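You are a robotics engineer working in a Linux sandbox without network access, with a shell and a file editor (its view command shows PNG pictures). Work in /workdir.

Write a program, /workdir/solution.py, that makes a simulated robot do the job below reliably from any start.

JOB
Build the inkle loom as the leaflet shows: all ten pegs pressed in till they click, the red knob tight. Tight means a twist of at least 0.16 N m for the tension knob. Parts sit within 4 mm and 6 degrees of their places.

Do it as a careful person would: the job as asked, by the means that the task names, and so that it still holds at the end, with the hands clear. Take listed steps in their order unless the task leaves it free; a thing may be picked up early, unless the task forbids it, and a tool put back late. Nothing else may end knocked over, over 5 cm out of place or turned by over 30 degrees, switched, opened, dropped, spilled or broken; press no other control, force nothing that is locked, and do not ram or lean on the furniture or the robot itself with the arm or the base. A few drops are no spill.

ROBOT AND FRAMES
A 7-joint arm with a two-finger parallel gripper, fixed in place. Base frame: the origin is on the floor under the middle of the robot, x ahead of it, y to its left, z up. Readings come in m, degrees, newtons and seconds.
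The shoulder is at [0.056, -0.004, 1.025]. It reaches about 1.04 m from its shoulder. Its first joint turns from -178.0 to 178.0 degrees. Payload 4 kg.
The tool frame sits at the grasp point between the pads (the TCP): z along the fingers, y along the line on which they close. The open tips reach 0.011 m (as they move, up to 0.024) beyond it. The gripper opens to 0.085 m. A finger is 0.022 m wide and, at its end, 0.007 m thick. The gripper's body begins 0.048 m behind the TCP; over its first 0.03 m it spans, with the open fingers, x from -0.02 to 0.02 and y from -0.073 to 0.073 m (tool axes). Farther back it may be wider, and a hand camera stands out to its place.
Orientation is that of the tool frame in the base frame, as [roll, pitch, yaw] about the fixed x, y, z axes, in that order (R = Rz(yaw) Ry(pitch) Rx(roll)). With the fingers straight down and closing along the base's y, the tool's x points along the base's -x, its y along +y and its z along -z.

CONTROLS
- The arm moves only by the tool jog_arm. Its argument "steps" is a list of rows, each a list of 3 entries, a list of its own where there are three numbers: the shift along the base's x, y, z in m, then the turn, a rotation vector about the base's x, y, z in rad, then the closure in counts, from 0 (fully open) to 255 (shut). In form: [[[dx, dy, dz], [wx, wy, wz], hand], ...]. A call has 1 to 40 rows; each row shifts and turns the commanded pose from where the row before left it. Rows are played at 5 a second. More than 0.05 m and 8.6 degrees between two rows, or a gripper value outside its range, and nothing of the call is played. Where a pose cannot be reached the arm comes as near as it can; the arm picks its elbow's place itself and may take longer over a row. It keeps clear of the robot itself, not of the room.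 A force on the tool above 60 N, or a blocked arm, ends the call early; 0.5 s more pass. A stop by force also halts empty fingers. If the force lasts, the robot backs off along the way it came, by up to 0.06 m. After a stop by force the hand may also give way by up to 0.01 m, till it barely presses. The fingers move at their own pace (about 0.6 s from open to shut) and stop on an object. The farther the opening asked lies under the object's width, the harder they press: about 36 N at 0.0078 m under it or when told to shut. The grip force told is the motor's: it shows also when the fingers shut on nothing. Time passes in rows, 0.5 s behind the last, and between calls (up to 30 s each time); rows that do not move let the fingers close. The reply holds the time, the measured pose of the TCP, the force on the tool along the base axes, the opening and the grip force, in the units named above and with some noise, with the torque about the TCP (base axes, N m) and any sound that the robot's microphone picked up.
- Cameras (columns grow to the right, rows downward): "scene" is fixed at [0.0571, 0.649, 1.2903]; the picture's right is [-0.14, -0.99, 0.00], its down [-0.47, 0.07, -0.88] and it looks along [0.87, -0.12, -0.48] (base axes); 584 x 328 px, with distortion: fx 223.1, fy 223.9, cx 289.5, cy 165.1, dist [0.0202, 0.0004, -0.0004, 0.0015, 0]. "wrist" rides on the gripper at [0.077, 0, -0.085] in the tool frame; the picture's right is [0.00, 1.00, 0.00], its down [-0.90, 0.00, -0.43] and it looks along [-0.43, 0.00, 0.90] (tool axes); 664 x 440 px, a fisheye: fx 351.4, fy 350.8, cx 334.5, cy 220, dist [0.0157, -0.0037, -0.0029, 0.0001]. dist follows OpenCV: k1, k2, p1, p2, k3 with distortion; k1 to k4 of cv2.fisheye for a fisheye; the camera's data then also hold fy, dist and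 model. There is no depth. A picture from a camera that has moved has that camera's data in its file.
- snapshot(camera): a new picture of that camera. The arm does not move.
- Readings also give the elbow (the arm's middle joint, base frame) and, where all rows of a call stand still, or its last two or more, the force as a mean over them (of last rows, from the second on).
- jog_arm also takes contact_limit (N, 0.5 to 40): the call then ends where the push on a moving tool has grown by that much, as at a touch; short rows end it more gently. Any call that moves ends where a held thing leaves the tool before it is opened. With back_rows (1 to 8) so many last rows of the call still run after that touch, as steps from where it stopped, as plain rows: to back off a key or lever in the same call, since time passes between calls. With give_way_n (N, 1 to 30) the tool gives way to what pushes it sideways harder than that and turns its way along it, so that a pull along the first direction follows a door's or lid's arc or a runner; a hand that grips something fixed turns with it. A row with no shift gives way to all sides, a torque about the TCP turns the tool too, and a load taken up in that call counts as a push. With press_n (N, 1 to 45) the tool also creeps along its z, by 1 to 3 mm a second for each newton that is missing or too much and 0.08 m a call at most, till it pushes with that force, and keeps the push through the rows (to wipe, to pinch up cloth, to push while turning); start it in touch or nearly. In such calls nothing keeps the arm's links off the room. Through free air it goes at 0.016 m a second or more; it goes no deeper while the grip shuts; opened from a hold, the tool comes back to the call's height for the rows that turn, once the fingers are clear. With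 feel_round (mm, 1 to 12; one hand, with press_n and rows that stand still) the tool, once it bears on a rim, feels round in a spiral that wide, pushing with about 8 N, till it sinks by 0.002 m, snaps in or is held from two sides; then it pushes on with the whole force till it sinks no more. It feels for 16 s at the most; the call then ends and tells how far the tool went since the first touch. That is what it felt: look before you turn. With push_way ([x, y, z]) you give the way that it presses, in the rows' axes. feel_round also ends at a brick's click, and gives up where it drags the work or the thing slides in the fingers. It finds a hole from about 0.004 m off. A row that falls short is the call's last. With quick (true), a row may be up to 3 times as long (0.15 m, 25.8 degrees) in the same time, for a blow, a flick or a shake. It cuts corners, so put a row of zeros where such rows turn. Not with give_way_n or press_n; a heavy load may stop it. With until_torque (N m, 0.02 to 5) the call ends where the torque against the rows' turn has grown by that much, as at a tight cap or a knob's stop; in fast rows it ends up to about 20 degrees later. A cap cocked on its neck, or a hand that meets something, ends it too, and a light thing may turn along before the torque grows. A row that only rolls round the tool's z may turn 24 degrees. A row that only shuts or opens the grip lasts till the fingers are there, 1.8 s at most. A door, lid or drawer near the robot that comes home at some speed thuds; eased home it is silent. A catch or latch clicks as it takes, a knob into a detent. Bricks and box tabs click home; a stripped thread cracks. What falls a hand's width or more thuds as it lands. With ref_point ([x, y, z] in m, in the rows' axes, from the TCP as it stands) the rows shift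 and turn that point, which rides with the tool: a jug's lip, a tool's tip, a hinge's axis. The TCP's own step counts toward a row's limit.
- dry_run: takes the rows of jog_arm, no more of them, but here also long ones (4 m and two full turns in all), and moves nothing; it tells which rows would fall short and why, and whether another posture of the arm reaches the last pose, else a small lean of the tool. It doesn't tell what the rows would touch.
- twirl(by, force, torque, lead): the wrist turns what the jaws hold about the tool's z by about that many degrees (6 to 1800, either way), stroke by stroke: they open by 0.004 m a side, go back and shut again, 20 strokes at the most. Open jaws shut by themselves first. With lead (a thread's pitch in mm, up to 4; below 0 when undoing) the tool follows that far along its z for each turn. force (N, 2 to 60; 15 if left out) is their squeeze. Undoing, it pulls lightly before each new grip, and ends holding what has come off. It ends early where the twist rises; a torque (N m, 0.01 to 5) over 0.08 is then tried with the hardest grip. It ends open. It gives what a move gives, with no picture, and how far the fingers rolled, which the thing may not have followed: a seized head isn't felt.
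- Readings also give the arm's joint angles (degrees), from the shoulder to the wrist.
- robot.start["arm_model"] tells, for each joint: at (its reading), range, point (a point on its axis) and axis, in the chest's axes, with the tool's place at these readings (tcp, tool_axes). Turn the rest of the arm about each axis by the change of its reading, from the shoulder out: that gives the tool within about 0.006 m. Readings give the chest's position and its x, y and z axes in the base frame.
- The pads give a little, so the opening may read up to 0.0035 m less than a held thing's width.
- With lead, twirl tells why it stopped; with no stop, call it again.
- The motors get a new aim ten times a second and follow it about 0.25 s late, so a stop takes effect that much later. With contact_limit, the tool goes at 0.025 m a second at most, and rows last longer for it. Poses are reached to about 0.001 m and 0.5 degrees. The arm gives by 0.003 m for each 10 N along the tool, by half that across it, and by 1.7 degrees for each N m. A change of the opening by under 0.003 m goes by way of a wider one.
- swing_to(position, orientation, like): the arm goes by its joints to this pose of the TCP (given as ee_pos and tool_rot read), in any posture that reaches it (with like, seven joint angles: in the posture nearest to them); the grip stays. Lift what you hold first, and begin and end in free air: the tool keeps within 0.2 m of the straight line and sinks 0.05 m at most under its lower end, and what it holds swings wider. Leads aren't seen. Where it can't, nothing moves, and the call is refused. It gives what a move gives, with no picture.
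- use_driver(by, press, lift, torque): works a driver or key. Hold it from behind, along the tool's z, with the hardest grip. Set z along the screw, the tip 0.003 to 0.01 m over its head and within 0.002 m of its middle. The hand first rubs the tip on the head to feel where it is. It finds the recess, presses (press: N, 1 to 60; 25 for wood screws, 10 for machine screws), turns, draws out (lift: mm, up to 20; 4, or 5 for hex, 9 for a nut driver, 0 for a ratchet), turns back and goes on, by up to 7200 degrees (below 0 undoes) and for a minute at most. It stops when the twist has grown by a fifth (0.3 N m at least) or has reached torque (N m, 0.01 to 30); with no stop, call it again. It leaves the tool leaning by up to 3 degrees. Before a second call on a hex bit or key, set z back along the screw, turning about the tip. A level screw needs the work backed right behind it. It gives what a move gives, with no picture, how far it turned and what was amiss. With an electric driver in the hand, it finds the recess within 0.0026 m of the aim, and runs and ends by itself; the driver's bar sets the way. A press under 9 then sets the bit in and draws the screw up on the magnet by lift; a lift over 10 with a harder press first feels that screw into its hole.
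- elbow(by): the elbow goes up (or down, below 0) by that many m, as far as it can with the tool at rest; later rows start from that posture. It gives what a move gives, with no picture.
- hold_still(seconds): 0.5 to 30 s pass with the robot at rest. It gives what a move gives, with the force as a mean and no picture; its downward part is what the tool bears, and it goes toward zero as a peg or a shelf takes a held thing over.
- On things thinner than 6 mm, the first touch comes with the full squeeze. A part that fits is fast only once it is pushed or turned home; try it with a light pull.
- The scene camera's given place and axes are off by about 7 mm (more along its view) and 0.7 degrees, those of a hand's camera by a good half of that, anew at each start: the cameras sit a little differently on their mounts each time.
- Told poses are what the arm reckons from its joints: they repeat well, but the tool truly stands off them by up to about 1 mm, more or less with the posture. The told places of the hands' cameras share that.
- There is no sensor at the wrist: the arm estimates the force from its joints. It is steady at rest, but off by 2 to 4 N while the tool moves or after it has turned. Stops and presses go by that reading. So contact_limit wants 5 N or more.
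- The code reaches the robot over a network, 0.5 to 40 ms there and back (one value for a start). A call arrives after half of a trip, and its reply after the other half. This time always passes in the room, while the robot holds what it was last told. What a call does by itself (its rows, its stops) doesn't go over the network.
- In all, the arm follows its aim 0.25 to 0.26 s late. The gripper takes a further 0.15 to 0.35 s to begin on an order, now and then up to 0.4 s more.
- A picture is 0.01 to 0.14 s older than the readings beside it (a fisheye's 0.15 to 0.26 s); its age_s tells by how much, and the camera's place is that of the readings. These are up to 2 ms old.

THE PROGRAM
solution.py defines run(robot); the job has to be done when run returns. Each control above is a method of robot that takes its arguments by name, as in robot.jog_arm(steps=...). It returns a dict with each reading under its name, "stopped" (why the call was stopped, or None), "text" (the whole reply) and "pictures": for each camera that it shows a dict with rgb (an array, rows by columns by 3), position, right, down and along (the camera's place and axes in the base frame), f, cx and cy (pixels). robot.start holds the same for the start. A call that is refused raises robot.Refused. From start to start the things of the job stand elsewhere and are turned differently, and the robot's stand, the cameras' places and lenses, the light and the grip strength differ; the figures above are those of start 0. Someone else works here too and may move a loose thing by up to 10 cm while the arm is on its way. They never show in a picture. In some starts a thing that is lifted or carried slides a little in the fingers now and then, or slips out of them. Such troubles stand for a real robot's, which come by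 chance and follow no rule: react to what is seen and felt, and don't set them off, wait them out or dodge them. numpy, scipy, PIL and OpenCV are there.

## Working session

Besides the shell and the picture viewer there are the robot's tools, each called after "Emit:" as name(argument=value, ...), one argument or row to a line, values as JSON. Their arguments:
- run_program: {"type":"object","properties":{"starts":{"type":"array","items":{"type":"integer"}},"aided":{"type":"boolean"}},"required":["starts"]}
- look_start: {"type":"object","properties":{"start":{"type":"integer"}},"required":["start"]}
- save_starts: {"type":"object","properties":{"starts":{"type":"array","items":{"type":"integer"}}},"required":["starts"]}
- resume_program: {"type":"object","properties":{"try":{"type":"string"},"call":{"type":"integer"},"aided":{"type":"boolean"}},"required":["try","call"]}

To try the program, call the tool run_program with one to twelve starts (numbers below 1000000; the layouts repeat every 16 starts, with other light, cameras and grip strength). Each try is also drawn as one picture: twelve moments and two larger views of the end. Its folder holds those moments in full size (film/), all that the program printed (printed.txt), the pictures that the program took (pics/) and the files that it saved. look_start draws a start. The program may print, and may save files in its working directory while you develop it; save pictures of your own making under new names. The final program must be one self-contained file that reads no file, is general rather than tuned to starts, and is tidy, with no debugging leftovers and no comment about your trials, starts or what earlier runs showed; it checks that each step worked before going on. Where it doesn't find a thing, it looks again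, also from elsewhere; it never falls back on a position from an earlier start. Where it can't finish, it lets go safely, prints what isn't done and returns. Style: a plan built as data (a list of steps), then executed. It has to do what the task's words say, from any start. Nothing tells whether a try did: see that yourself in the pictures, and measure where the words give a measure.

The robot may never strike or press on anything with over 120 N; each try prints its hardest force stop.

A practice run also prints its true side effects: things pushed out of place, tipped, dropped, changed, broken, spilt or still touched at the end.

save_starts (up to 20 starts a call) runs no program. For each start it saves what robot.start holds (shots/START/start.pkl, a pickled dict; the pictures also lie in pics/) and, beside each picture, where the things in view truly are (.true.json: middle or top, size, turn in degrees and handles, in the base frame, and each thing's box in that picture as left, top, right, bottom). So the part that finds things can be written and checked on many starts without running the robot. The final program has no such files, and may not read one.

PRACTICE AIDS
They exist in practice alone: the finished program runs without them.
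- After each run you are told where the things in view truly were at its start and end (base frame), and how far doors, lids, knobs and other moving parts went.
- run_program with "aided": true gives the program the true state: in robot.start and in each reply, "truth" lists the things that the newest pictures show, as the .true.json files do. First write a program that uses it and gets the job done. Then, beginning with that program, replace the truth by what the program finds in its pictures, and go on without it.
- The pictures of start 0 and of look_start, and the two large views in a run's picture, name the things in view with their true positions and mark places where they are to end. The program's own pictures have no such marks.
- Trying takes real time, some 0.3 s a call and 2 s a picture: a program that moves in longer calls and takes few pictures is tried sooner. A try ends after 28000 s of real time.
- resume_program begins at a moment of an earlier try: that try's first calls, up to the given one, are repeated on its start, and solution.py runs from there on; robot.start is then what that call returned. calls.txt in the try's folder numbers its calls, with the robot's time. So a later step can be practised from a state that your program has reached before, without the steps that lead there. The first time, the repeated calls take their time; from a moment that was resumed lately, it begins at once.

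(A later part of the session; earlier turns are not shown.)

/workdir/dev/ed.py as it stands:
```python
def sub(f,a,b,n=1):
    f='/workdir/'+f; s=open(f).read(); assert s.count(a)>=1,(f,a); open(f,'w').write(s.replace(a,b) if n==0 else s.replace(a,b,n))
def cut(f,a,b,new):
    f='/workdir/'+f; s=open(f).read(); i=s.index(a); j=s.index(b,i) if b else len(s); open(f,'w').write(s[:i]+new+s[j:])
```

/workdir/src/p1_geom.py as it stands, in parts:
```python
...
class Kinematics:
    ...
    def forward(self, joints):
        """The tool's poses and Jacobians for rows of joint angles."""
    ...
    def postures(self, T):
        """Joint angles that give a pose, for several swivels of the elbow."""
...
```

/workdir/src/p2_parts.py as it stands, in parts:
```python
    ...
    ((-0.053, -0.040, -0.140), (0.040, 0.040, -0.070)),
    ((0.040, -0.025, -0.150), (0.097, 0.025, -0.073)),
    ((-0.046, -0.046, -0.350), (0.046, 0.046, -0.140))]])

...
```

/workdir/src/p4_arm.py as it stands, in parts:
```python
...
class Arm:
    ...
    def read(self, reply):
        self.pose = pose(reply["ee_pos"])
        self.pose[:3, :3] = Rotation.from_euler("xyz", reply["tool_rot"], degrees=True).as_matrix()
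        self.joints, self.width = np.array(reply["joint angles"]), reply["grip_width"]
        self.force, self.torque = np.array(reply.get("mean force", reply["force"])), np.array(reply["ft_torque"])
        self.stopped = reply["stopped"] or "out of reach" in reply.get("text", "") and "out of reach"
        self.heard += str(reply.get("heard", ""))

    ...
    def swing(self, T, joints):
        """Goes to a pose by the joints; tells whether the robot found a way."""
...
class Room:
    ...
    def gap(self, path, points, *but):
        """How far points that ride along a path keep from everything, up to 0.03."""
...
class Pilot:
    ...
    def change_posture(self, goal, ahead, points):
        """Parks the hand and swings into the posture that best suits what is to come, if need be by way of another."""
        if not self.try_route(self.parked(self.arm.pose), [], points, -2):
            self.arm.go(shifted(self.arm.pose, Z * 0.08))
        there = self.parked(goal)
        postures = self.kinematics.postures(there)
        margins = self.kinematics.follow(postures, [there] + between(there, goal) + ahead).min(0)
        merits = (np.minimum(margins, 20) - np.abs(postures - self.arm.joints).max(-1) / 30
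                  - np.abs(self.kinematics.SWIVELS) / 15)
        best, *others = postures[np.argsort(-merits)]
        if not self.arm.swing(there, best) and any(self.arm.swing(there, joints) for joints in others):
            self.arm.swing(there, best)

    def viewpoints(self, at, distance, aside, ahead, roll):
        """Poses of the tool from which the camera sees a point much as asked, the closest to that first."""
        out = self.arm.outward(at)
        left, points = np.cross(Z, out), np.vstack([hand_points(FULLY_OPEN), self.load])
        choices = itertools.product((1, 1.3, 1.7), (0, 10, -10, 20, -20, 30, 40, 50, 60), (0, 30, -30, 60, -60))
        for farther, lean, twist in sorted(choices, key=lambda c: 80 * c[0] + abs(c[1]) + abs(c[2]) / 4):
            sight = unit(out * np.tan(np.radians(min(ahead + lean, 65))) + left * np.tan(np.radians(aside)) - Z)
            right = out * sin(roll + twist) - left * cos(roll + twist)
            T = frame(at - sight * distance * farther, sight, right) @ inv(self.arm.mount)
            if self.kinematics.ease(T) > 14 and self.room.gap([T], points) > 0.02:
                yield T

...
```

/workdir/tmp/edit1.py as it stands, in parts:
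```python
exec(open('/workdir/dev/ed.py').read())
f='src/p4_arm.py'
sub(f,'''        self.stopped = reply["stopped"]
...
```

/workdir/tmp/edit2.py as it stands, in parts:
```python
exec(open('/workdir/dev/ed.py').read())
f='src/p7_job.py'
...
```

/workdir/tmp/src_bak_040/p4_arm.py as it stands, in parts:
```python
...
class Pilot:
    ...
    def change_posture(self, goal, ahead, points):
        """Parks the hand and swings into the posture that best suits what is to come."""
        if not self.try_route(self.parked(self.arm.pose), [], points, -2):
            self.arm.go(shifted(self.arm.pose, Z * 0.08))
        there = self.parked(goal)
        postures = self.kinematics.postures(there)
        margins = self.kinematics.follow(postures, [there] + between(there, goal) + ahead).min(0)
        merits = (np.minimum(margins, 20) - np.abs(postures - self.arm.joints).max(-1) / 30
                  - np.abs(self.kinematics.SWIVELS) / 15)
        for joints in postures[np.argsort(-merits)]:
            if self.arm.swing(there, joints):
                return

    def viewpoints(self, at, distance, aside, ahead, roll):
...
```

View /workdir/tmp/o.png

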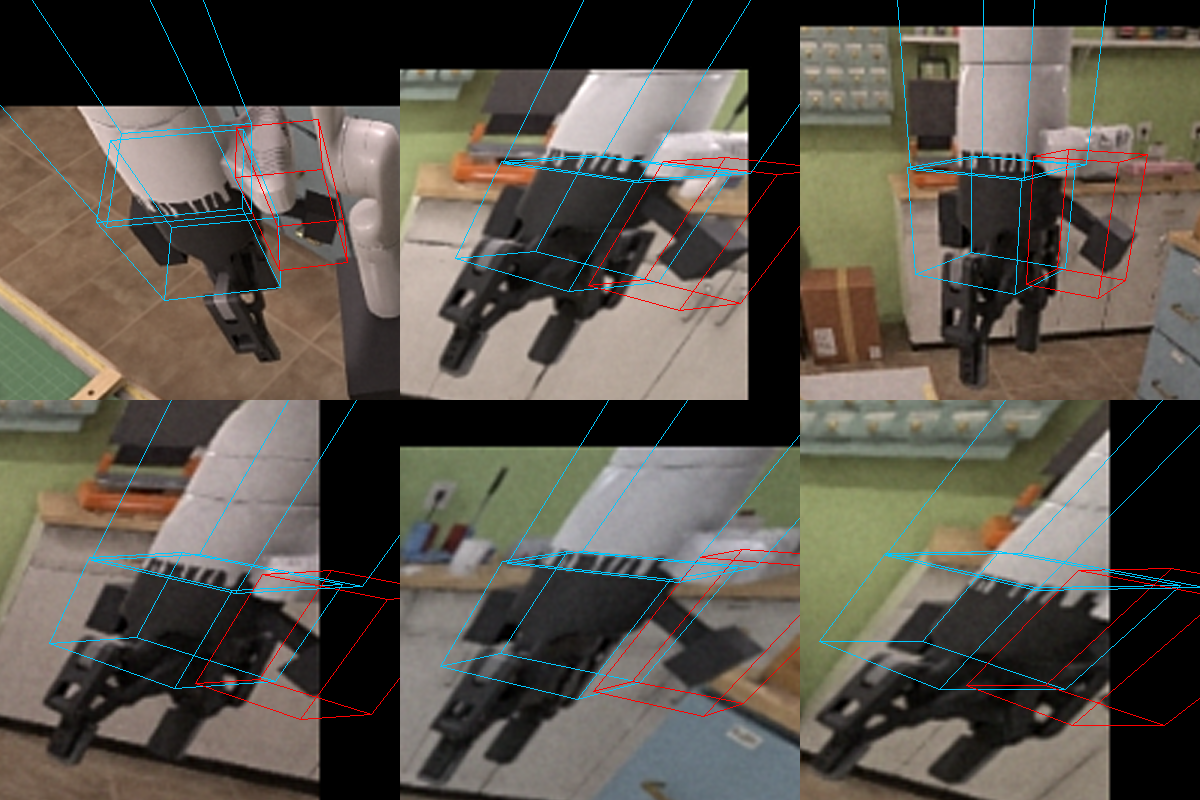

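```bash
cd /workdir && python3 - <<'E'
exec(open('dev/ed.py').read())
sub('src/p2_parts.py','''    ((0.040, -0.025, -0.150), (0.097, 0.025, -0.073)),
''','''    ((0.040, -0.025, -0.136), (0.097, 0.025, -0.073)),
    ((0.040, -0.048, -0.170), (0.078, 0.048, -0.134)),
''')
cut('src/p4_arm.py','''        best, *others = postures[np.argsort(-merits)]''','''    def viewpoints''','''        any(self.arm.swing(there, joints) or self.swing_in_stages(joints, points) for joints in postures[np.argsort(-merits)])

    def swing_in_stages(self, joints, points):
        """For a swing too wide to be made at once; tells whether the way was clear and the arm got there."""
        way = np.linspace(self.arm.joints, joints, 13)
        poses = self.kinematics.forward(way)[0]
        clear = self.room.mat is not None and self.room.gap(poses, points) > 0.025
        return clear and all(map(self.arm.swing, poses[3::3], way[3::3]))

''')
sub('src/p4_arm.py','''        any(self.arm.swing(there, joints) or self.swing_in_stages(joints, points) for joints in postures[np.argsort(-merits)])
''','''        for joints in postures[np.argsort(-merits)]:
            if self.arm.swing(there, joints) or self.swing_in_stages(joints, points):
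                return
''')
sub('src/p4_arm.py',', if need be by way of another."""','."""')
E
awk '/^DROP short/{f=1} /^FAILED/{f=0} f' runs/042_start104/log.txt | grep -v '^    pic\|try_route\|/90$\|recognise.*\(peg\|knob\|washer\|block\|tall\|medium\)\|refit base' | grep -v "/-45 tilt\|/9 tilt\|/-171\|/156\|/-10 tilt" | cut -c1-165 | head -70
```

```text
DROP short post row 17 of 22 from [-83.    6.4 188.8]  [(array([ -8.1, 119.4, -25.5]), -14, 1)]
TROUBLE c53 p16 forced drop
stand the short post in its mortise: forced drop
    c54 t82.9  grip<release n1  [216.  550.8 972.3] F [5.7 3.4 1. ] w59.6 q [ 74  32  77 121 -90  47 -65]   
    c55 t83.8  armrun<release n2  [ 208.3  505.3 1024.6] F [4.7 2.8 0.4] w59.6 q [ 89  22  92 123 -75  44 -74]   
  fit#452 check_seat short post [18] sup 0.56 n116 moved [-0.2  0.1 -0. ] [1.1 0.6 0.1] err [-127.3 -100.3   56.6] yaw -44.3/-59 tilt 91.1/1
  fit#455 check_seat short post [19] sup 0.32 n215 moved [ 0.3 -0.1 -0.1] [ 0.4  0.  -0.4] err [-125.5  -98.5   56.6] yaw -44.9/-59 tilt 90.4/1
    c65 t106.8 swing_to swing<change_posture n0 {'like': [66.73271768946447, 18.59617729292234, 3.7041570068199995e-15, 104.40844313210951, 68.29563058417685, 56.614
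  fit#458 check_seat short post [20] sup 0.27 n213 moved [ 0.8 -0.5  0.1] [-0.4  0.2 -0.2] err [-123.7  -99.3   56.9] yaw -44.7/-59 tilt 89.6/1
TROUBLE c68 p20 the short post does not sit in its place
       [ 221.1 -139.3  -27.5]  err [-1.   0.2 -1.5] yaw -10.3/-11 tilt 0.0/0
  recognise#604 short post [21, 22, 23, 24, 25] 1 of 1 cpu 2.0
       [-11.5 118.6 -26.3]  err [-1.4 -0.5 -0.3] yaw -58.5/-59 tilt 0.0/1
  recognise#891 short post [26, 27] 1 of 1 cpu 1.6
       [-10.7 118.3 -26.5]  err [-0.5 -0.7 -0.6] yaw -58.7/-59 tilt 0.0/1
  pick short post tilt 30 w 0.04 cost 15
  fit#895 confirm short post [26, 27, 28] sup 0.98 n702 moved [ 0.1  0.  -0.2] [-0.6  0.8  0.1] err [-0.4 -0.7 -0.7] yaw -58.7/-59 tilt 1.0/1
  fit#896 confirm short post [28] sup 0.98 n198 moved [ 0.2 -0.1 -0. ] [-0.   0.   0.1] err [-0.2 -0.8 -0.8] yaw -58.6/-59 tilt 0.0/1
    c93 t149.8  armrun<reach n2  [285.5 641.9 795.4] F [2.4 1.4 1. ] w60.5 q [ 23  46   4  97 -50  11  58]   
    c94 t151.5  feel<reach n6 {'contact_limit': 9} [287.7 652.7 775.9] F [-1.2  0.4 -1.3] w60.5 q [ 22  49   2  95 -50   9  58]   
    c95 t153.1  grip<pick n1  [287.6 652.6 775.9] F [-1.3  0.4 -1.1] w40.0 q [ 22  49   2  95 -50   9  58]   
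    c96 t154.0  armrun<pick n2  [287.4 652.  836.1] F [-1.7  0.4 -2.1] w40.0 q [ 29  43  14  94 -48  19  53]   
  fit#898 refit short post [29] sup 0.79 n132 moved [ 0.3  0.2 -1.6] [-0.   0.   0.3] err [-0.1  1.3 -1.3] yaw 15.1/15 tilt 0.2/1
    c100 t159.6  armrun<lay_down n1  [427.4 358.3 809.2] F [-6.6 -8.8 38. ] w40.3 q [-25  53  -8  79 -21  67 136]   
    c101 t160.7  feel<lay_down n4 {'contact_limit': 9} [428.6 358.3 809.4] F [ 0.1 -1.5  4.2] w40.3 q [-26  53  -8  79 -21  67 137]  stopped in row 3: the force on t
    c102 t162.2  grip<release n1  [428.6 358.3 809.3] F [ 0.1 -0.3  0.8] w60.5 q [-25  53  -8  79 -21  67 137]   
    c103 t163.3  armrun<release n2  [458.6 339.1 869. ] F [-0.3 -0.1 -0.4] w60.5 q [-28  50  -8  72 -19  78 135]   
  recognise#1027 short post [30, 31] 0 of 1 cpu 4.4
  recognise#1248 short post [30, 31] 0 of 1 cpu 7.7
       [ 279.6 -235.6  -32.9] sup 0.92 err [-0.3  0.  -2.8] yaw 17.2/17 tilt 13.9/14
  recognise#1475 short post [32, 33, 34, 35, 36] 0 of 1 cpu 4.2
  recognise#1934 short post [32, 33, 34, 35, 36] 0 of 1 cpu 8.9
       [ 279.  -234.6  -30.8] sup 0.94 err [-0.9  1.1 -0.8] yaw 16.9/17 tilt 15.1/14
  recognise#2160 short post [37, 38, 39, 40, 41] 0 of 1 cpu 4.6
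  recognise#2687 short post [37, 38, 39, 40, 41] 0 of 1 cpu 9.0
       [ 279.3 -235.6  -31.5] sup 0.90 err [-0.6  0.1 -1.5] yaw 17.0/17 tilt 14.3/14
  recognise#2913 short post [42, 43, 44, 45, 46] 0 of 1 cpu 3.8
  recognise#3292 short post [42, 43, 44, 45, 46] 1 of 1 cpu 6.4
  recognise#3337 short post [47, 48] 0 of 1 cpu 1.9
  recognise#3388 short post [47, 48] 0 of 1 cpu 2.1
TROUBLE c160 p48 the short post is nowhere to be seen
stand the short post in its mortise: the short post is nowhere to be seen
  recognise#3503 short post [50, 51] 0 of 1 cpu 3.2
  recognise#3654 short post [50, 51] 0 of 1 cpu 5.4
       [252.8 -54.3 -30.9] sup 0.99 err [-0.5  0.  -1.2] yaw 17.0/17 tilt 14.4/14
  recognise#3881 short post [52, 53, 54, 55, 56] 0 of 1 cpu 4.0
  recognise#4340 short post [52, 53, 54, 55, 56] 0 of 1 cpu 8.9
       [252.6 -54.3 -31.3] sup 0.98 err [-0.7  0.  -1.6] yaw 17.1/17 tilt 14.2/14
  recognise#4566 short post [57, 58, 59, 60, 61] 0 of 1 cpu 3.9
  recognise#4945 short post [57, 58, 59, 60, 61] 1 of 1 cpu 6.9
  recognise#5074 short post [62, 63] 0 of 1 cpu 4.6
  recognise#5295 short post [62, 63] 0 of 1 cpu 8.4
       [252.8 -54.6 -31.9] sup 0.97 err [-0.6 -0.3 -2.2] yaw 17.1/17 tilt 13.9/14
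  recognise#5522 short post [64, 65, 66, 67, 68] 0 of 1 cpu 5.1
  recognise#5981 short post [64, 65, 66, 67, 68] 0 of 1 cpu 9.5
TROUBLE c220 p68 the short post lies where it cannot be taken
stand the short post in its mortise: the short post lies where it cannot be taken
       [251.8 -54.1 -29.4] sup 0.97 err [-1.5  0.6  0.5] yaw 16.8/17 tilt 15.1/14
  recognise#6209 short post [70, 71, 72, 73, 74] 0 of 1 cpu 3.9
  recognise#6736 short post [70, 71, 72, 73, 74] 0 of 1 cpu 9.6
       [254.6 -55.1 -34.4] sup 0.97 err [ 0.8 -1.4 -4.6] yaw 17.3/17 tilt 13.4/14
  recognise#6962 short post [75, 76, 77, 78, 79] 0 of 1 cpu 4.7
  recognise#7421 short post [75, 76, 77, 78, 79] 1 of 1 cpu 9.9
  recognise#7550 short post [80, 81] 0 of 1 cpu 5.2
  recognise#7771 short post [80, 81] 0 of 1 cpu 8.8
       [252.5 -53.9 -31.1] sup 0.98 err [-0.8  0.5 -1.2] yaw 17.0/17 tilt 14.4/14
  recognise#7998 short post [82, 83, 84, 85, 86] 0 of 1 cpu 4.2
  recognise#8457 short post [82, 83, 84, 85, 86] 0 of 1 cpu 10.5
TROUBLE c274 p86 the short post is nowhere to be seen
stand the short post in its mortise: the short post is nowhere to be seen
```

```bash
cd /workdir && L=runs/042_start104/log.txt; grep -A1 "recognise.* \(tall\|medium\) post \[\(8\|21\)" $L | cut -c1-130; grep "refit base" $L | sed -n 1,12p | cut -c1-130;  awk '/c103 /{f=1} /c164 /{f=0} f' $L | grep "^    c" | cut -c1-140
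```

```text
  recognise#61 tall post [8, 9, 10, 11, 12] 1 of 1 cpu 2.6
       [ 449.9 -109.8  -29.6] sup 0.99 err [-1.1  0.9 -2.2] yaw 155.8/156 tilt 8.4/8
  recognise#108 medium post [8, 9, 10, 11, 12] 1 of 1 cpu 2.2
       [ 223.3 -138.8  -26. ]  err [-0.6  0.4 -0.5] yaw -10.4/-10 tilt 0.0/0
--
  recognise#510 tall post [21, 22, 23, 24, 25] 1 of 1 cpu 2.3
       [ 449.  -110.2  -31.4] sup 0.99 err [-0.1  0.6 -3.3] yaw 155.7/156 tilt 8.3/8
  recognise#557 medium post [21, 22, 23, 24, 25] 1 of 1 cpu 2.0
       [ 221.1 -139.3  -27.5]  err [-1.   0.2 -1.5] yaw -10.3/-11 tilt 0.0/0
--
  recognise#7824 tall post [82, 83, 84, 85, 86] 1 of 1 cpu 3.2
       [366.6 122.4 -30. ] sup 1.00 err [-1.4  0.6 -2.2] yaw 155.6/156 tilt 8.4/8
  recognise#7871 medium post [82, 83, 84, 85, 86] 1 of 1 cpu 2.8
       [252.5 -53.9 -31.1] sup 0.98 err [-0.8  0.5 -1.2] yaw 17.0/17 tilt 14.4/14
--
  recognise#8511 tall post [88, 89, 90, 91, 92] 1 of 1 cpu 3.0
       [366.8 122.7 -30.1] sup 1.00 err [-1.2  0.9 -2.4] yaw 155.7/156 tilt 8.4/8
  recognise#8558 medium post [88, 89, 90, 91, 92] 1 of 1 cpu 2.8
       [252.4 -54.  -31.5] sup 0.98 err [-0.9  0.4 -1.9] yaw 17.1/17 tilt 14.4/14
  fit#449 refit base [17] sup 1.00 n550 moved [-0.5  0.7  0.2] [-0.  -0.   0.1] at [298.5 545.3 783.6] yaw -44.81
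  fit#451 refit base [18] sup 1.00 n451 moved [ 0.1 -0.1  0.1] [-0.  0.  0.] at [298.6 545.2 783.6] yaw -44.81
  fit#454 refit base [19] sup 1.00 n450 moved [0.8 0.9 0.3] [ 0.  -0.  -0.1] at [299.5 546.1 783.8] yaw -44.96
  fit#457 refit base [20] sup 0.96 n522 moved [ 1.5 -1.2  0.4] [ 0.  -0.   0.1] at [300.9 544.9 783.9] yaw -44.90
  fit#3391 refit base [49] sup 0.43 n552 moved [1.2 7.  0.1] [ 0. -0.  0.] at [302.1 551.9 783.5] yaw -44.86
  fit#3392 refit base [49] sup 0.21 n551 moved [-2.9 -0.4 -0. ] [ 0.   0.  -0.5] at [293.1 544.5 783.5] yaw -51.40
  fit#3393 refit base [49] sup 0.26 n531 moved [ -0.6 -11.8   0. ] [-0.  0.  0.] at [295.3 533.1 783.5] yaw -46.87
  fit#3394 refit base [49] sup 0.15 n533 moved [ 0.2 -2.9  0. ] [-0.  -0.  -0.4] at [296.2 542.  783.5] yaw -43.31
  fit#3395 refit base [49] sup 0.17 n526 moved [ 1.  -1.3 -0. ] [-0.  -0.   0.1] at [296.9 543.6 783.5] yaw -38.79
  fit#3396 refit base [49] sup 0.20 n551 moved [-3.2 -6.6  0. ] [-0.   0.  -0.7] at [292.8 545.3 783.5] yaw -51.61
  fit#3397 refit base [49] sup 0.30 n552 moved [4.6 1.4 0.1] [ 0.  -0.   1.2] at [300.5 553.3 783.5] yaw -45.70
  fit#3398 refit base [49] sup 0.37 n548 moved [-6.5  0.7 -0. ] [ 0.   0.  -1.5] at [289.4 552.6 783.4] yaw -44.41
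    c103 t163.3  armrun<release n2  [458.6 339.1 869. ] F [-0.3 -0.1 -0.4] w60.5 q [-28  50  -8  72 -19  78 135]   
    c104 t166.8  armrun<try_route n15  [366.7 374.6 923.6] F [-4.3 -0.2 -0.9] w85.1 q [ 60  28  61 120 -11  23   1]   
    c107 t169.6  armrun<try_route n5  [420.8 312.  923.3] F [-1.7 -0.6  0.6] w85.1 q [-13  20  16 118 -54  37  61]   
    c110 t186.6  armrun<try_route n14  [-96.5 411.6 979.9] F [-0.8  0.4  0.1] w85.1 q [ 35   4 -27 121  -8  34  39]   
    c113 t190.0  armrun<try_route n7  [ 52.8 415.1 978.3] F [-2.1 -0.4 -0.2] w85.1 q [ 34   0 -20 127  26  33 -34]   
    c116 t192.3  armrun<try_route n5  [225.  431.1 977.9] F [-2.1  0.1 -2.1] w85.1 q [ 22   7  -8 119  26  33 -32]   
    c119 t194.7  armrun<try_route n5  [392.2 443.2 977.8] F [-2.   0.7 -0.3] w85.1 q [  9  19  -1 103  21  35 -23]   
    c122 t197.7  armrun<try_route n5  [562.1 452.3 979.2] F [-1.8 -0.4  0. ] w85.1 q [ -2  35   0  77  15  44 -14]   
    c125 t228.0  armrun<try_route n13  [ 65.3 417.8 971.9] F [ 0.3  0.7 -1.3] w85.1 q [-18   8 -42 124 -33  38  48]   
    c128 t230.3  armrun<try_route n5  [228.7 392.  971.3] F [-2.8  0.8 -0.5] w85.1 q [-30   9 -30 122 -34  38  48]   
    c131 t232.7  armrun<try_route n5  [387.9 378.6 971.3] F [-2.3  0.5 -0.9] w85.1 q [-31  18 -20 110 -28  37  37]   
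    c134 t234.8  armrun<try_route n4  [544.  374.8 971.6] F [-1.2 -0.4 -1. ] w85.1 q [-29  30 -11  88 -23  43  26]   
    c137 t237.1  armrun<try_route n5  [704.1 373.4 971.2] F [-1.4  0.1 -0.3] w85.1 q [-28  48  -4  54 -20  58  17]   
    c140 t271.7  armrun<try_route n22  [-167.4  389.3  972.4] F [-0.4  0.1 -0.1] w85.1 q [ 48  16 -56 120  55  52 -67]   
    c143 t274.7  armrun<try_route n5  [ -5.9 413.4 972. ] F [-2.3  0.1 -0.2] w85.1 q [ 30   8 -48 125  48  46 -63]   
    c146 t277.7  armrun<try_route n5  [165.7 442.9 971.7] F [-1.8  0.6 -0.4] w85.1 q [ 16  12 -34 119  48  46 -60]   
    c149 t280.7  armrun<try_route n5  [339.3 463.1 971.7] F [-2.3  0.8 -0.1] w85.1 q [  3  23 -27 104  48  48 -52]   
    c152 t283.2  armrun<try_route n5  [514.1 476.  971.7] F [-2.6  0.4 -1.9] w85.1 q [ -6  37 -23  80  46  54 -39]   
    c155 t310.6  armrun<try_route n22  [-326.2  619.8  894.1] F [-1.6  0.1 -0.9] w85.1 q [ 67  51 -39  75  67  57 -49]   
    c158 t313.1  armrun<try_route n5  [-253.8  659.7  894. ] F [-0.3  0.3 -0.4] w85.1 q [ 34  60 -63  76  47  45 -23]   
    c161 t322.3  armrun<try_route n20  [ 286.3  515.3 1055.4] F [-2.1  0.9  0.3] w85.1 q [-27  26 -65  93  37  54 -30]   
```

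```bash
cd /workdir && ls && wc -l src/* && ls tmp | head -100 && ls -d runs/* 2>/dev/null | tail -20
```

```text
dev
pics
runs
shots
solution.py
src
start0
tmp
   15 src/p0_head.py
  154 src/p1_geom.py
  184 src/p2_parts.py
  267 src/p3_vision.py
  231 src/p4_arm.py
  244 src/p5_scout.py
  214 src/p6_plan.py
  399 src/p7_job.py
 1708 total
a.png
a.py
b.png
b.py
blk.py
c.py
cal.py
cal2.py
d.py
dr.sh
e.py
edit1.py
edit2.py
f.py
f1.txt
f2.txt
fk.py
g.py
h.py
hand.py
m.png
m2.png
m_scene0.png
m_scene1.png
m_scene2.png
m_scene3.png
m_wrist0.png
m_wrist1.png
m_wrist2.png
m_wrist3.png
o.png
o1.txt
o2.txt
pg.py
q.py
rel.sh
sh.py
src_bak_025
src_bak_031
src_bak_035
src_bak_039
src_bak_040
tr.py
tw.py
v.py
x_drop.py
x_drop_peg.py
x_knob.py
x_knob2.py
x_nudge.py
x_pinch.py
x_post.py
x_servo.py
x_top.py
x_z.py
runs/035_start85
runs/035_start86
runs/035_start87
runs/036_start87
runs/037_start87
runs/038_start87
runs/039_start86
runs/040_start89
runs/040_start91
runs/040_start92
runs/040_start94
runs/040_start95
runs/040_start98
runs/041_start84
runs/042_start100
runs/042_start102
runs/042_start103
runs/042_start104
runs/042_start106
runs/042_start110
```

```bash
cd /workdir && cat src/p0_head* src/p1_geom* src/p2_parts*
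```

```text
"""Builds the inkle loom: finds the parts with the wrist camera and fits them in the leaflet's order.

Lengths are in metres and angles in degrees; a pose is a 4 x 4 matrix in the robot's base frame.
"""
import functools
import heapq
import itertools
from contextlib import suppress
from dataclasses import dataclass, field, replace

import cv2
import numpy as np
from numpy.linalg import inv, norm
from scipy.spatial.transform import Rotation


# ---------------------------------------------------------------- geometry

X, Y, Z = np.eye(3)


def unit(a):
    a = np.asarray(a, float)
    return a / (norm(a, axis=-1, keepdims=True) + 1e-12)


def sin(angle):
    return np.sin(np.radians(angle))


def cos(angle):
    return np.cos(np.radians(angle))


def pose(place=(0, 0, 0), turn=(0, 0, 0)):
    """The pose at a place, turned by a rotation vector."""
    T = np.eye(4)
    T[:3, :3] = Rotation.from_rotvec(np.array(turn, float), degrees=True).as_matrix()
    T[:3, 3] = place
    return T


def frame(place, z, x):
    """The pose at a place with the given z axis and its x axis as near to x as it can be."""
    z = unit(z)
    x = unit(x - z * (x @ z))
    T = pose(place)
    T[:3, :3] = np.array([x, np.cross(z, x), z]).T
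    return T


def shifted(T, by):
    return pose(by) @ T


def backed(T, distance):
    """The pose drawn back along its own z."""
    return T @ pose(-Z * distance)


def turned(T, point, turn):
    return pose(point, turn) @ pose(-np.asarray(point)) @ T


def carry(T, points):
    return np.asarray(points, float) @ T[:3, :3].T + T[:3, 3]


def turn_between(A, B):
    return Rotation.from_matrix(B[:3, :3] @ A[:3, :3].T).as_rotvec(degrees=True)


def angle_between(a, b):
    return np.degrees(np.arccos(np.clip(unit(a) @ unit(b), -1, 1)))


def tilt_of(T):
    return angle_between(T[:3, 2], Z)


def between(A, B, step=0.04, laps=0):
    """Poses from A to B: z swings the short way while the pose rolls about it, with laps whole turns added."""
    swing = unit(np.cross(A[:3, 2], B[:3, 2])) * angle_between(A[:3, 2], B[:3, 2])
    x = pose(turn=swing)[:3, :3] @ A[:3, 0]
    roll = np.degrees(np.arctan2(-x @ B[:3, 1], x @ B[:3, 0])) + 360 * laps
    way = B[:3, 3] - A[:3, 3]
    n = int(np.ceil(max(norm(way) / step, np.hypot(norm(swing), roll) / 8, 1)))
    t = np.arange(1, n + 1)[:, None] / n
    poses = np.tile(np.eye(4), (n, 1, 1))
    poses[:, :3, :3] = (Rotation.from_rotvec(swing * t, degrees=True).as_matrix() @ A[:3, :3]
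                        @ Rotation.from_rotvec(Z * roll * t, degrees=True).as_matrix())
    poses[:, :3, 3] = A[:3, 3] + way * t
    return list(poses)


def through(*poses, step=0.04):
    return [T for A, B in zip(poses, poses[1:]) for T in between(A, B, step)]


class Kinematics:
    """Tells where the joints go, so that moves can be chosen that keep off their limits."""

    SWIVELS = np.array([0, 20, -20, 40, -40, 60, -60])

    def __init__(self, start):
        model = start["arm_model"]
        self.points = np.array(model["point"]) + start["chest position"]
        self.axes, self.at, self.limits = unit(model["axis"]), np.array(model["at"]), np.array(model["range"])
        self.tool = pose(np.add(model["tcp"], start["chest position"]))
        self.tool[:3, :3] = np.transpose(model["tool_axes"])
        self.shoulder = np.r_[self.points[0, :2], self.points[1, 2]]
        self.upper, self.fore, self.hand = norm(
            np.diff([self.shoulder, self.points[3], self.points[5], self.tool[:3, 3]], axis=0), axis=-1)

    def forward(self, joints):
        """The tool's poses and Jacobians for rows of joint angles."""
        chain, points, axes = np.tile(np.eye(4), (len(joints), 1, 1)), [], []
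        turns = Rotation.from_rotvec(((joints - self.at)[..., None] * self.axes).reshape(-1, 3), degrees=True)
        links = np.tile(np.eye(4), (len(joints), 7, 1, 1))
        links[..., :3, :3] = turns.as_matrix().reshape(-1, 7, 3, 3)
        links[..., :3, 3] = self.points - (links[..., :3, :3] @ self.points[..., None])[..., 0]
        for i in range(7):
            points.append(chain[:, :3, :3] @ self.points[i] + chain[:, :3, 3])
            axes.append(chain[:, :3, :3] @ self.axes[i])
            chain = chain @ links[:, i]
        tools, points, axes = chain @ self.tool, np.stack(points, 1), np.stack(axes, 1)
        return tools, np.concatenate([np.cross(axes, tools[:, None, :3, 3] - points), axes], -1).transpose(0, 2, 1)

    def postures(self, T):
        """Joint angles that give a pose, for several swivels of the elbow."""
        swivel = self.SWIVELS[:, None]
        wrist = T[:3, 3] - self.hand * T[:3, 2] - self.shoulder
        line, span = unit(wrist), np.clip(norm(wrist), 0.15, self.upper + self.fore - 1e-5)
        foot = (self.upper ** 2 - self.fore ** 2 + span ** 2) / (2 * span)
        side = unit(np.cross(Z, line))
        out = cos(swivel) * np.cross(line, side) + sin(swivel) * side
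        elbow = foot * line + np.sqrt(self.upper ** 2 - foot ** 2) * out
        upper, fore = unit(elbow), unit(span * line - elbow)
        hinge, level = unit(np.cross(upper, fore)), unit(np.cross(Z, upper))
        M = np.stack([np.cross(hinge, fore), hinge, fore], -2) @ (T[:3, :3] * [-1, -1, 1])
        return np.degrees(np.stack([
            np.arctan2(upper[:, 1], upper[:, 0]), np.arccos(upper[:, 2]),
            np.arctan2((hinge * np.cross(level, upper)).sum(-1), (hinge * level).sum(-1)),
            np.arccos((upper * fore).sum(-1)), -np.arctan2(M[:, 1, 2], M[:, 0, 2]),
            np.arccos(np.clip(M[:, 2, 2], -1, 1)), -np.arctan2(M[:, 2, 1], -M[:, 2, 0])], -1))

    def margin(self, joints):
        """The degrees that joint angles keep from their limits, a stretched arm, a low elbow and a locked wrist."""
        room = np.minimum(joints - self.limits[:, 0], self.limits[:, 1] + (0, 0, 0, 3, 0, 0, 0) - joints).min(-1)
        _, shoulder, _, elbow, forearm, wrist, _ = np.moveaxis(joints, -1, 0)
        return np.min([room, elbow - 14, 105 - np.abs(shoulder), np.hypot(wrist, np.abs(forearm) - 90) - 10], 0)

    def ease(self, T):
        return self.margin(self.postures(T)).max()

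    def follow(self, joints, path):
        """The margins along a path, as pose by posture, when the joints move as little as they can."""
        joints, margins = np.array(joints, float, ndmin=2), []
        for T in path:
            before = joints.copy()
            for share in (0.5, 1):
                tools, J = self.forward(joints)
                turn = np.cross(tools[:, :3, :3], T[:3, :3], axis=-2).sum(-1) / 2
                error = np.c_[T[:3, 3] - tools[:, :3, 3], turn][..., None] * share
                Jt = J.transpose(0, 2, 1)
                joints += np.degrees(Jt @ np.linalg.solve(J @ Jt + 1e-5 * np.eye(6), error))[..., 0]
            margins.append(np.minimum(self.margin(joints), 2 * (32 - np.abs(joints - before).max(-1))))
        return np.array(margins)


# ---------------------------------------------------------------- the kit, as drawn in the leaflet

MAT_SIZE = (0.860, 0.330, 0.011)
BASE_HEIGHT = 0.034
STUD = np.array([0.046, 0.020, 0.032])
MORTISE_X = {"short post": -0.135, "tall post": -0.050, "medium post": 0.135}
MORTISE_Y = 0.020
MORTISE_DEPTH = 0.026
POST_LENGTH = {"short post": 0.114, "medium post": 0.154, "tall post": 0.234}
POST_FACE = 0.0075
TENON = 0.011
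KNOB_LOBES = 12


def peg_holes(name):
    """How far each hole of a post is from its foot."""
    return np.arange(0.056, POST_LENGTH[name], 0.040)


def rectangle(x0, x1, y0, y1):
    return np.array([(x0, y0), (x1, y0), (x1, y1), (x0, y1)])


def arc(x, y, radius, start=0, end=360, pieces=24):
    angles = np.linspace(start, end, pieces + 1)[:pieces + (end - start < 360)]
    return np.stack([x + radius * cos(angles), y + radius * sin(angles)], -1)


def box_points(low, high, pitch):
    """Points spread over the faces of a box."""
    axes = [np.linspace(a, b, int(np.ceil((b - a) / pitch)) + 1) for a, b in zip(low, high)]
    points = np.stack(np.meshgrid(*axes), -1).reshape(-1, 3)
    return points[(np.isclose(points, low) | np.isclose(points, high)).any(-1)]


class Shape:
    """A part in its own frame: edges for the camera to match and boxes that hide things and take up room.

    An edge point is a row of place, direction, the two face normals beside it and whether a dark hole lies beyond.
    """

    def __init__(self, pitch, round_about=None, rough=0):
        self.pitch, self.round_about, self.rough = pitch, round_about, rough
        self.edges = self.outlines = np.zeros((0, 13))
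        self.rods, self.boxes = [], []

    def line(self, a, b, face, side, dark=0):
        n = max(1, round(norm(b - a) / self.pitch))
        rows = [np.r_[a + (b - a) * (i + 0.5) / n, unit(b - a), face, side, dark] for i in range(n)]
        self.edges = np.vstack([self.edges, rows])

    def ring(self, outline, z, face=Z, walled=True, dark=0, place=np.eye(4)):
        """A flat outline, given anticlockwise. Where it is walled, it also shows when only its wall is in view."""
        corners = carry(place, np.c_[outline, np.full(len(outline), z)])
        up, face = place[:3, 2], place[:3, :3] @ face
        for a, b in zip(corners, np.roll(corners, -1, 0)):
            wall = unit(np.cross(b - a, up))
            self.line(*((b, a) if dark else (a, b)), face, wall if walled else face, dark)
        return self

    def hole(self, outline, z, face=Z, dark=1):
        return self.ring(outline, z, face, walled=False, dark=dark)

    def prism(self, outline, low, high):
        return self.ring(outline, high).ring(outline, low, -Z).box((*outline.min(0), low), (*outline.max(0), high))

    def rod(self, a, b, radius, solid=True):
        a, b = np.array(a, float), np.array(b, float)
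        self.rods.append((a, b, radius))
        girth = radius * (1 - np.abs(unit(b - a)))
        return self.box(np.minimum(a, b) - girth, np.maximum(a, b) + girth) if solid else self

    def chamfer(self, end, out, radius, size):
        """The chamfered end of a rod, which shows in outline only."""
        for angle in np.arange(0, 360, 10):
            wall, along, _ = (frame(end, out, X) @ pose(turn=Z * angle))[:3, :3].T
            slope = unit(wall + out)
            self.outlines = np.vstack([self.outlines, np.r_[end + wall * (radius - size), along, out, slope, 0],
                                       np.r_[end + wall * radius - out * size, along, slope, wall, 0]])
        return self

    def box(self, low, high):
        self.boxes.append((np.array(low, float), np.array(high, float)))
        return self

    def points(self):
        return np.vstack([box_points(low, high, 0.008) for low, high in self.boxes])

    def seen_from(self, eye):
        """The edge points that face an eye, given in the part's frame, with the outlines of the rods."""

        def facing(rows):
            return (unit(eye - rows[:, None, :3]) * rows[:, 6:12].reshape(-1, 2, 3)).sum(-1)

        rows = [self.edges[facing(self.edges).max(-1) > 0.08], self.outlines[facing(self.outlines).prod(-1) < 0]]
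        for a, b, radius in self.rods:
            along = unit(b - a)
            to_eye = eye - a - along * ((eye - a) @ along)
            lean = radius / max(norm(to_eye), radius)
            for hand in (-1, 1):
                out = unit(to_eye) * lean + hand * np.cross(along, unit(to_eye)) * np.sqrt(1 - lean ** 2)
                spots = np.linspace(a, b, round(norm(b - a) / self.pitch) + 2)[1:-1] + out * radius
                rows.append(np.c_[spots, np.tile(np.r_[along, out, out, 0], (len(spots), 1))])
        rows = np.vstack(rows)
        return rows[~self.hides(eye, rows[:, :3], 0.0025)]

    def hides(self, eye, points, inset):
        """Which points lie behind the part, its boxes made smaller by inset."""
        hidden = np.zeros(len(points), bool)
        way = points - eye + 1e-9
        for low, high in self.boxes:
            cut = np.minimum(inset, (high - low) / 2.2)
            a, b = (low + cut - eye) / way, (high - cut - eye) / way
            enter, leave = np.minimum(a, b).max(-1), np.maximum(a, b).min(-1)
            hidden |= (enter < leave) & (enter < 1) & (leave > 0)
        return hidden


def make_shapes():
    """The mat and the base have their origin on top, a post at its foot and a peg at its shoulder."""
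    shapes = {"mat": Shape(0.012).ring(rectangle(*np.outer(MAT_SIZE[:2], (-0.5, 0.5)).ravel()), 0, walled=False)}
    base = shapes["base"] = Shape(0.003).prism(rectangle(-0.175, 0.175, -0.05, 0.05), -BASE_HEIGHT, -0.001)
    base.pitch = 0.0012
    for x in MORTISE_X.values():
        base.hole(rectangle(x - 0.0201, x + 0.0201, MORTISE_Y - 0.0075, MORTISE_Y + 0.0075), 0)
    base.box(STUD * (1, 1, 0) - (0.004, 0.004, 0), STUD + (0.004, 0.004, 0))
    block = shapes["block"] = Shape(0.002).prism(rectangle(-0.033, 0.033, -0.017, 0.017), -0.011, 0.011)
    block.rod((0.022, -0.017, 0), (0.022, -0.076, 0), 0.007).chamfer((0.022, -0.077, 0), -Y, 0.007, 0.0013)
    block.pitch = 0.001
    for way in (1, -1):
        block.hole(rectangle(-0.0095, 0.0095, -0.0045, 0.0045), 0.011 * way, Z * way)
    shapes["washer"] = Shape(0.002, round_about=2).prism(arc(0, 0, 0.014, pieces=40), -0.001, 0.001)
    shapes["knob"] = Shape(0.002, round_about=2, rough=0.0007).prism(arc(0, 0, 0.0155, pieces=40), -0.0035, 0.008)
    shapes["knob"].rod(-0.0035 * Z, 0.008 * Z, 0.0157, solid=False).box((-0.009, -0.009, -0.008), (0.009, 0.009, 0))
    for way in (1, -1):
        shapes["washer"].ring(arc(0, 0, 0.0045), 0.001 * way, Z * way, walled=False)
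        shapes["knob"].hole(arc(0, 0, 0.004), 0.008 * way, Z * way, dark=0)
        shapes["knob"].ring(arc(0, 0, 0.0065), 0.008 * way, Z * way, walled=False)
    for name, length in POST_LENGTH.items():
        outline = np.vstack([[(-0.02, 0), (0.02, 0)], arc(0.01, length - 0.01, 0.01, 0, 90, 4),
                             arc(-0.01, length - 0.01, 0.01, 90, 180, 4)])
        shapes[name] = Shape(0.002).prism(outline, -POST_FACE, POST_FACE)
        for y in peg_holes(name):
            shapes[name].hole(arc(0, y, 0.0055), POST_FACE)
    shapes["hole"] = Shape(0.001, round_about=2).hole(arc(0, 0, 0.0055), 0)
    peg = shapes["peg"] = Shape(0.0015, round_about=1)
    peg.rod(-0.069 * Y, 0 * Y, 0.0073).chamfer(-0.070 * Y, -Y, 0.0073, 0.0013)
    peg.rod(0.003 * Y, 0.010 * Y, 0.0048).chamfer(TENON * Y, Y, 0.0048, 0.001)
    return shapes


SHAPES = make_shapes()
PLINTH = Shape(1).box((-0.006, -0.020, -0.009), (0.006, 0.020, -0.001))
RACK = Shape(1).box((-0.02, -0.066, -0.012), (0.02, -0.057, -0.001)).box((-0.02, -0.016, -0.012), (0.02, -0.007, -0.001))
FULLY_OPEN = 0.0853


def fingertip(width):
    """How far the fingertips reach beyond the tool's origin at an opening."""
    return np.sqrt(0.0575 ** 2 - (width / 2 - 0.0055) ** 2) - 0.033


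def finger_boxes(width):
    """The gripper at an opening, as boxes in the tool's frame."""
    pad, tip = width / 2, fingertip(width)
    one_side = [((-0.011, pad, tip - 0.0375), (0.011, pad + 0.0075, tip)),
                ((-0.0135, pad, tip - 0.045), (0.0135, pad + 0.017, tip - 0.022)),
                ((-0.0195, pad, tip - 0.062), (0.0195, pad + 0.031, tip - 0.042)),
                ((-0.0195, 0, -0.095), (0.0195, max(0.064, pad + 0.031), -0.050))]
    mirrored = [((x0, -y1, z0), (x1, -y0, z1)) for (x0, y0, z0), (x1, y1, z1) in one_side]
    return [(np.array(low), np.array(high)) for low, high in one_side + mirrored]


WRIST_POINTS = np.vstack([box_points(low, high, 0.013) for low, high in [
    ((-0.053, -0.040, -0.140), (0.040, 0.040, -0.070)),
    ((0.040, -0.025, -0.136), (0.097, 0.025, -0.073)),
    ((0.040, -0.048, -0.170), (0.078, 0.048, -0.134)),
    ((-0.046, -0.046, -0.350), (0.046, 0.046, -0.140))]])


def hand_points(width):
    return np.vstack([WRIST_POINTS] + [box_points(low, high, 0.008) for low, high in finger_boxes(width)])
```

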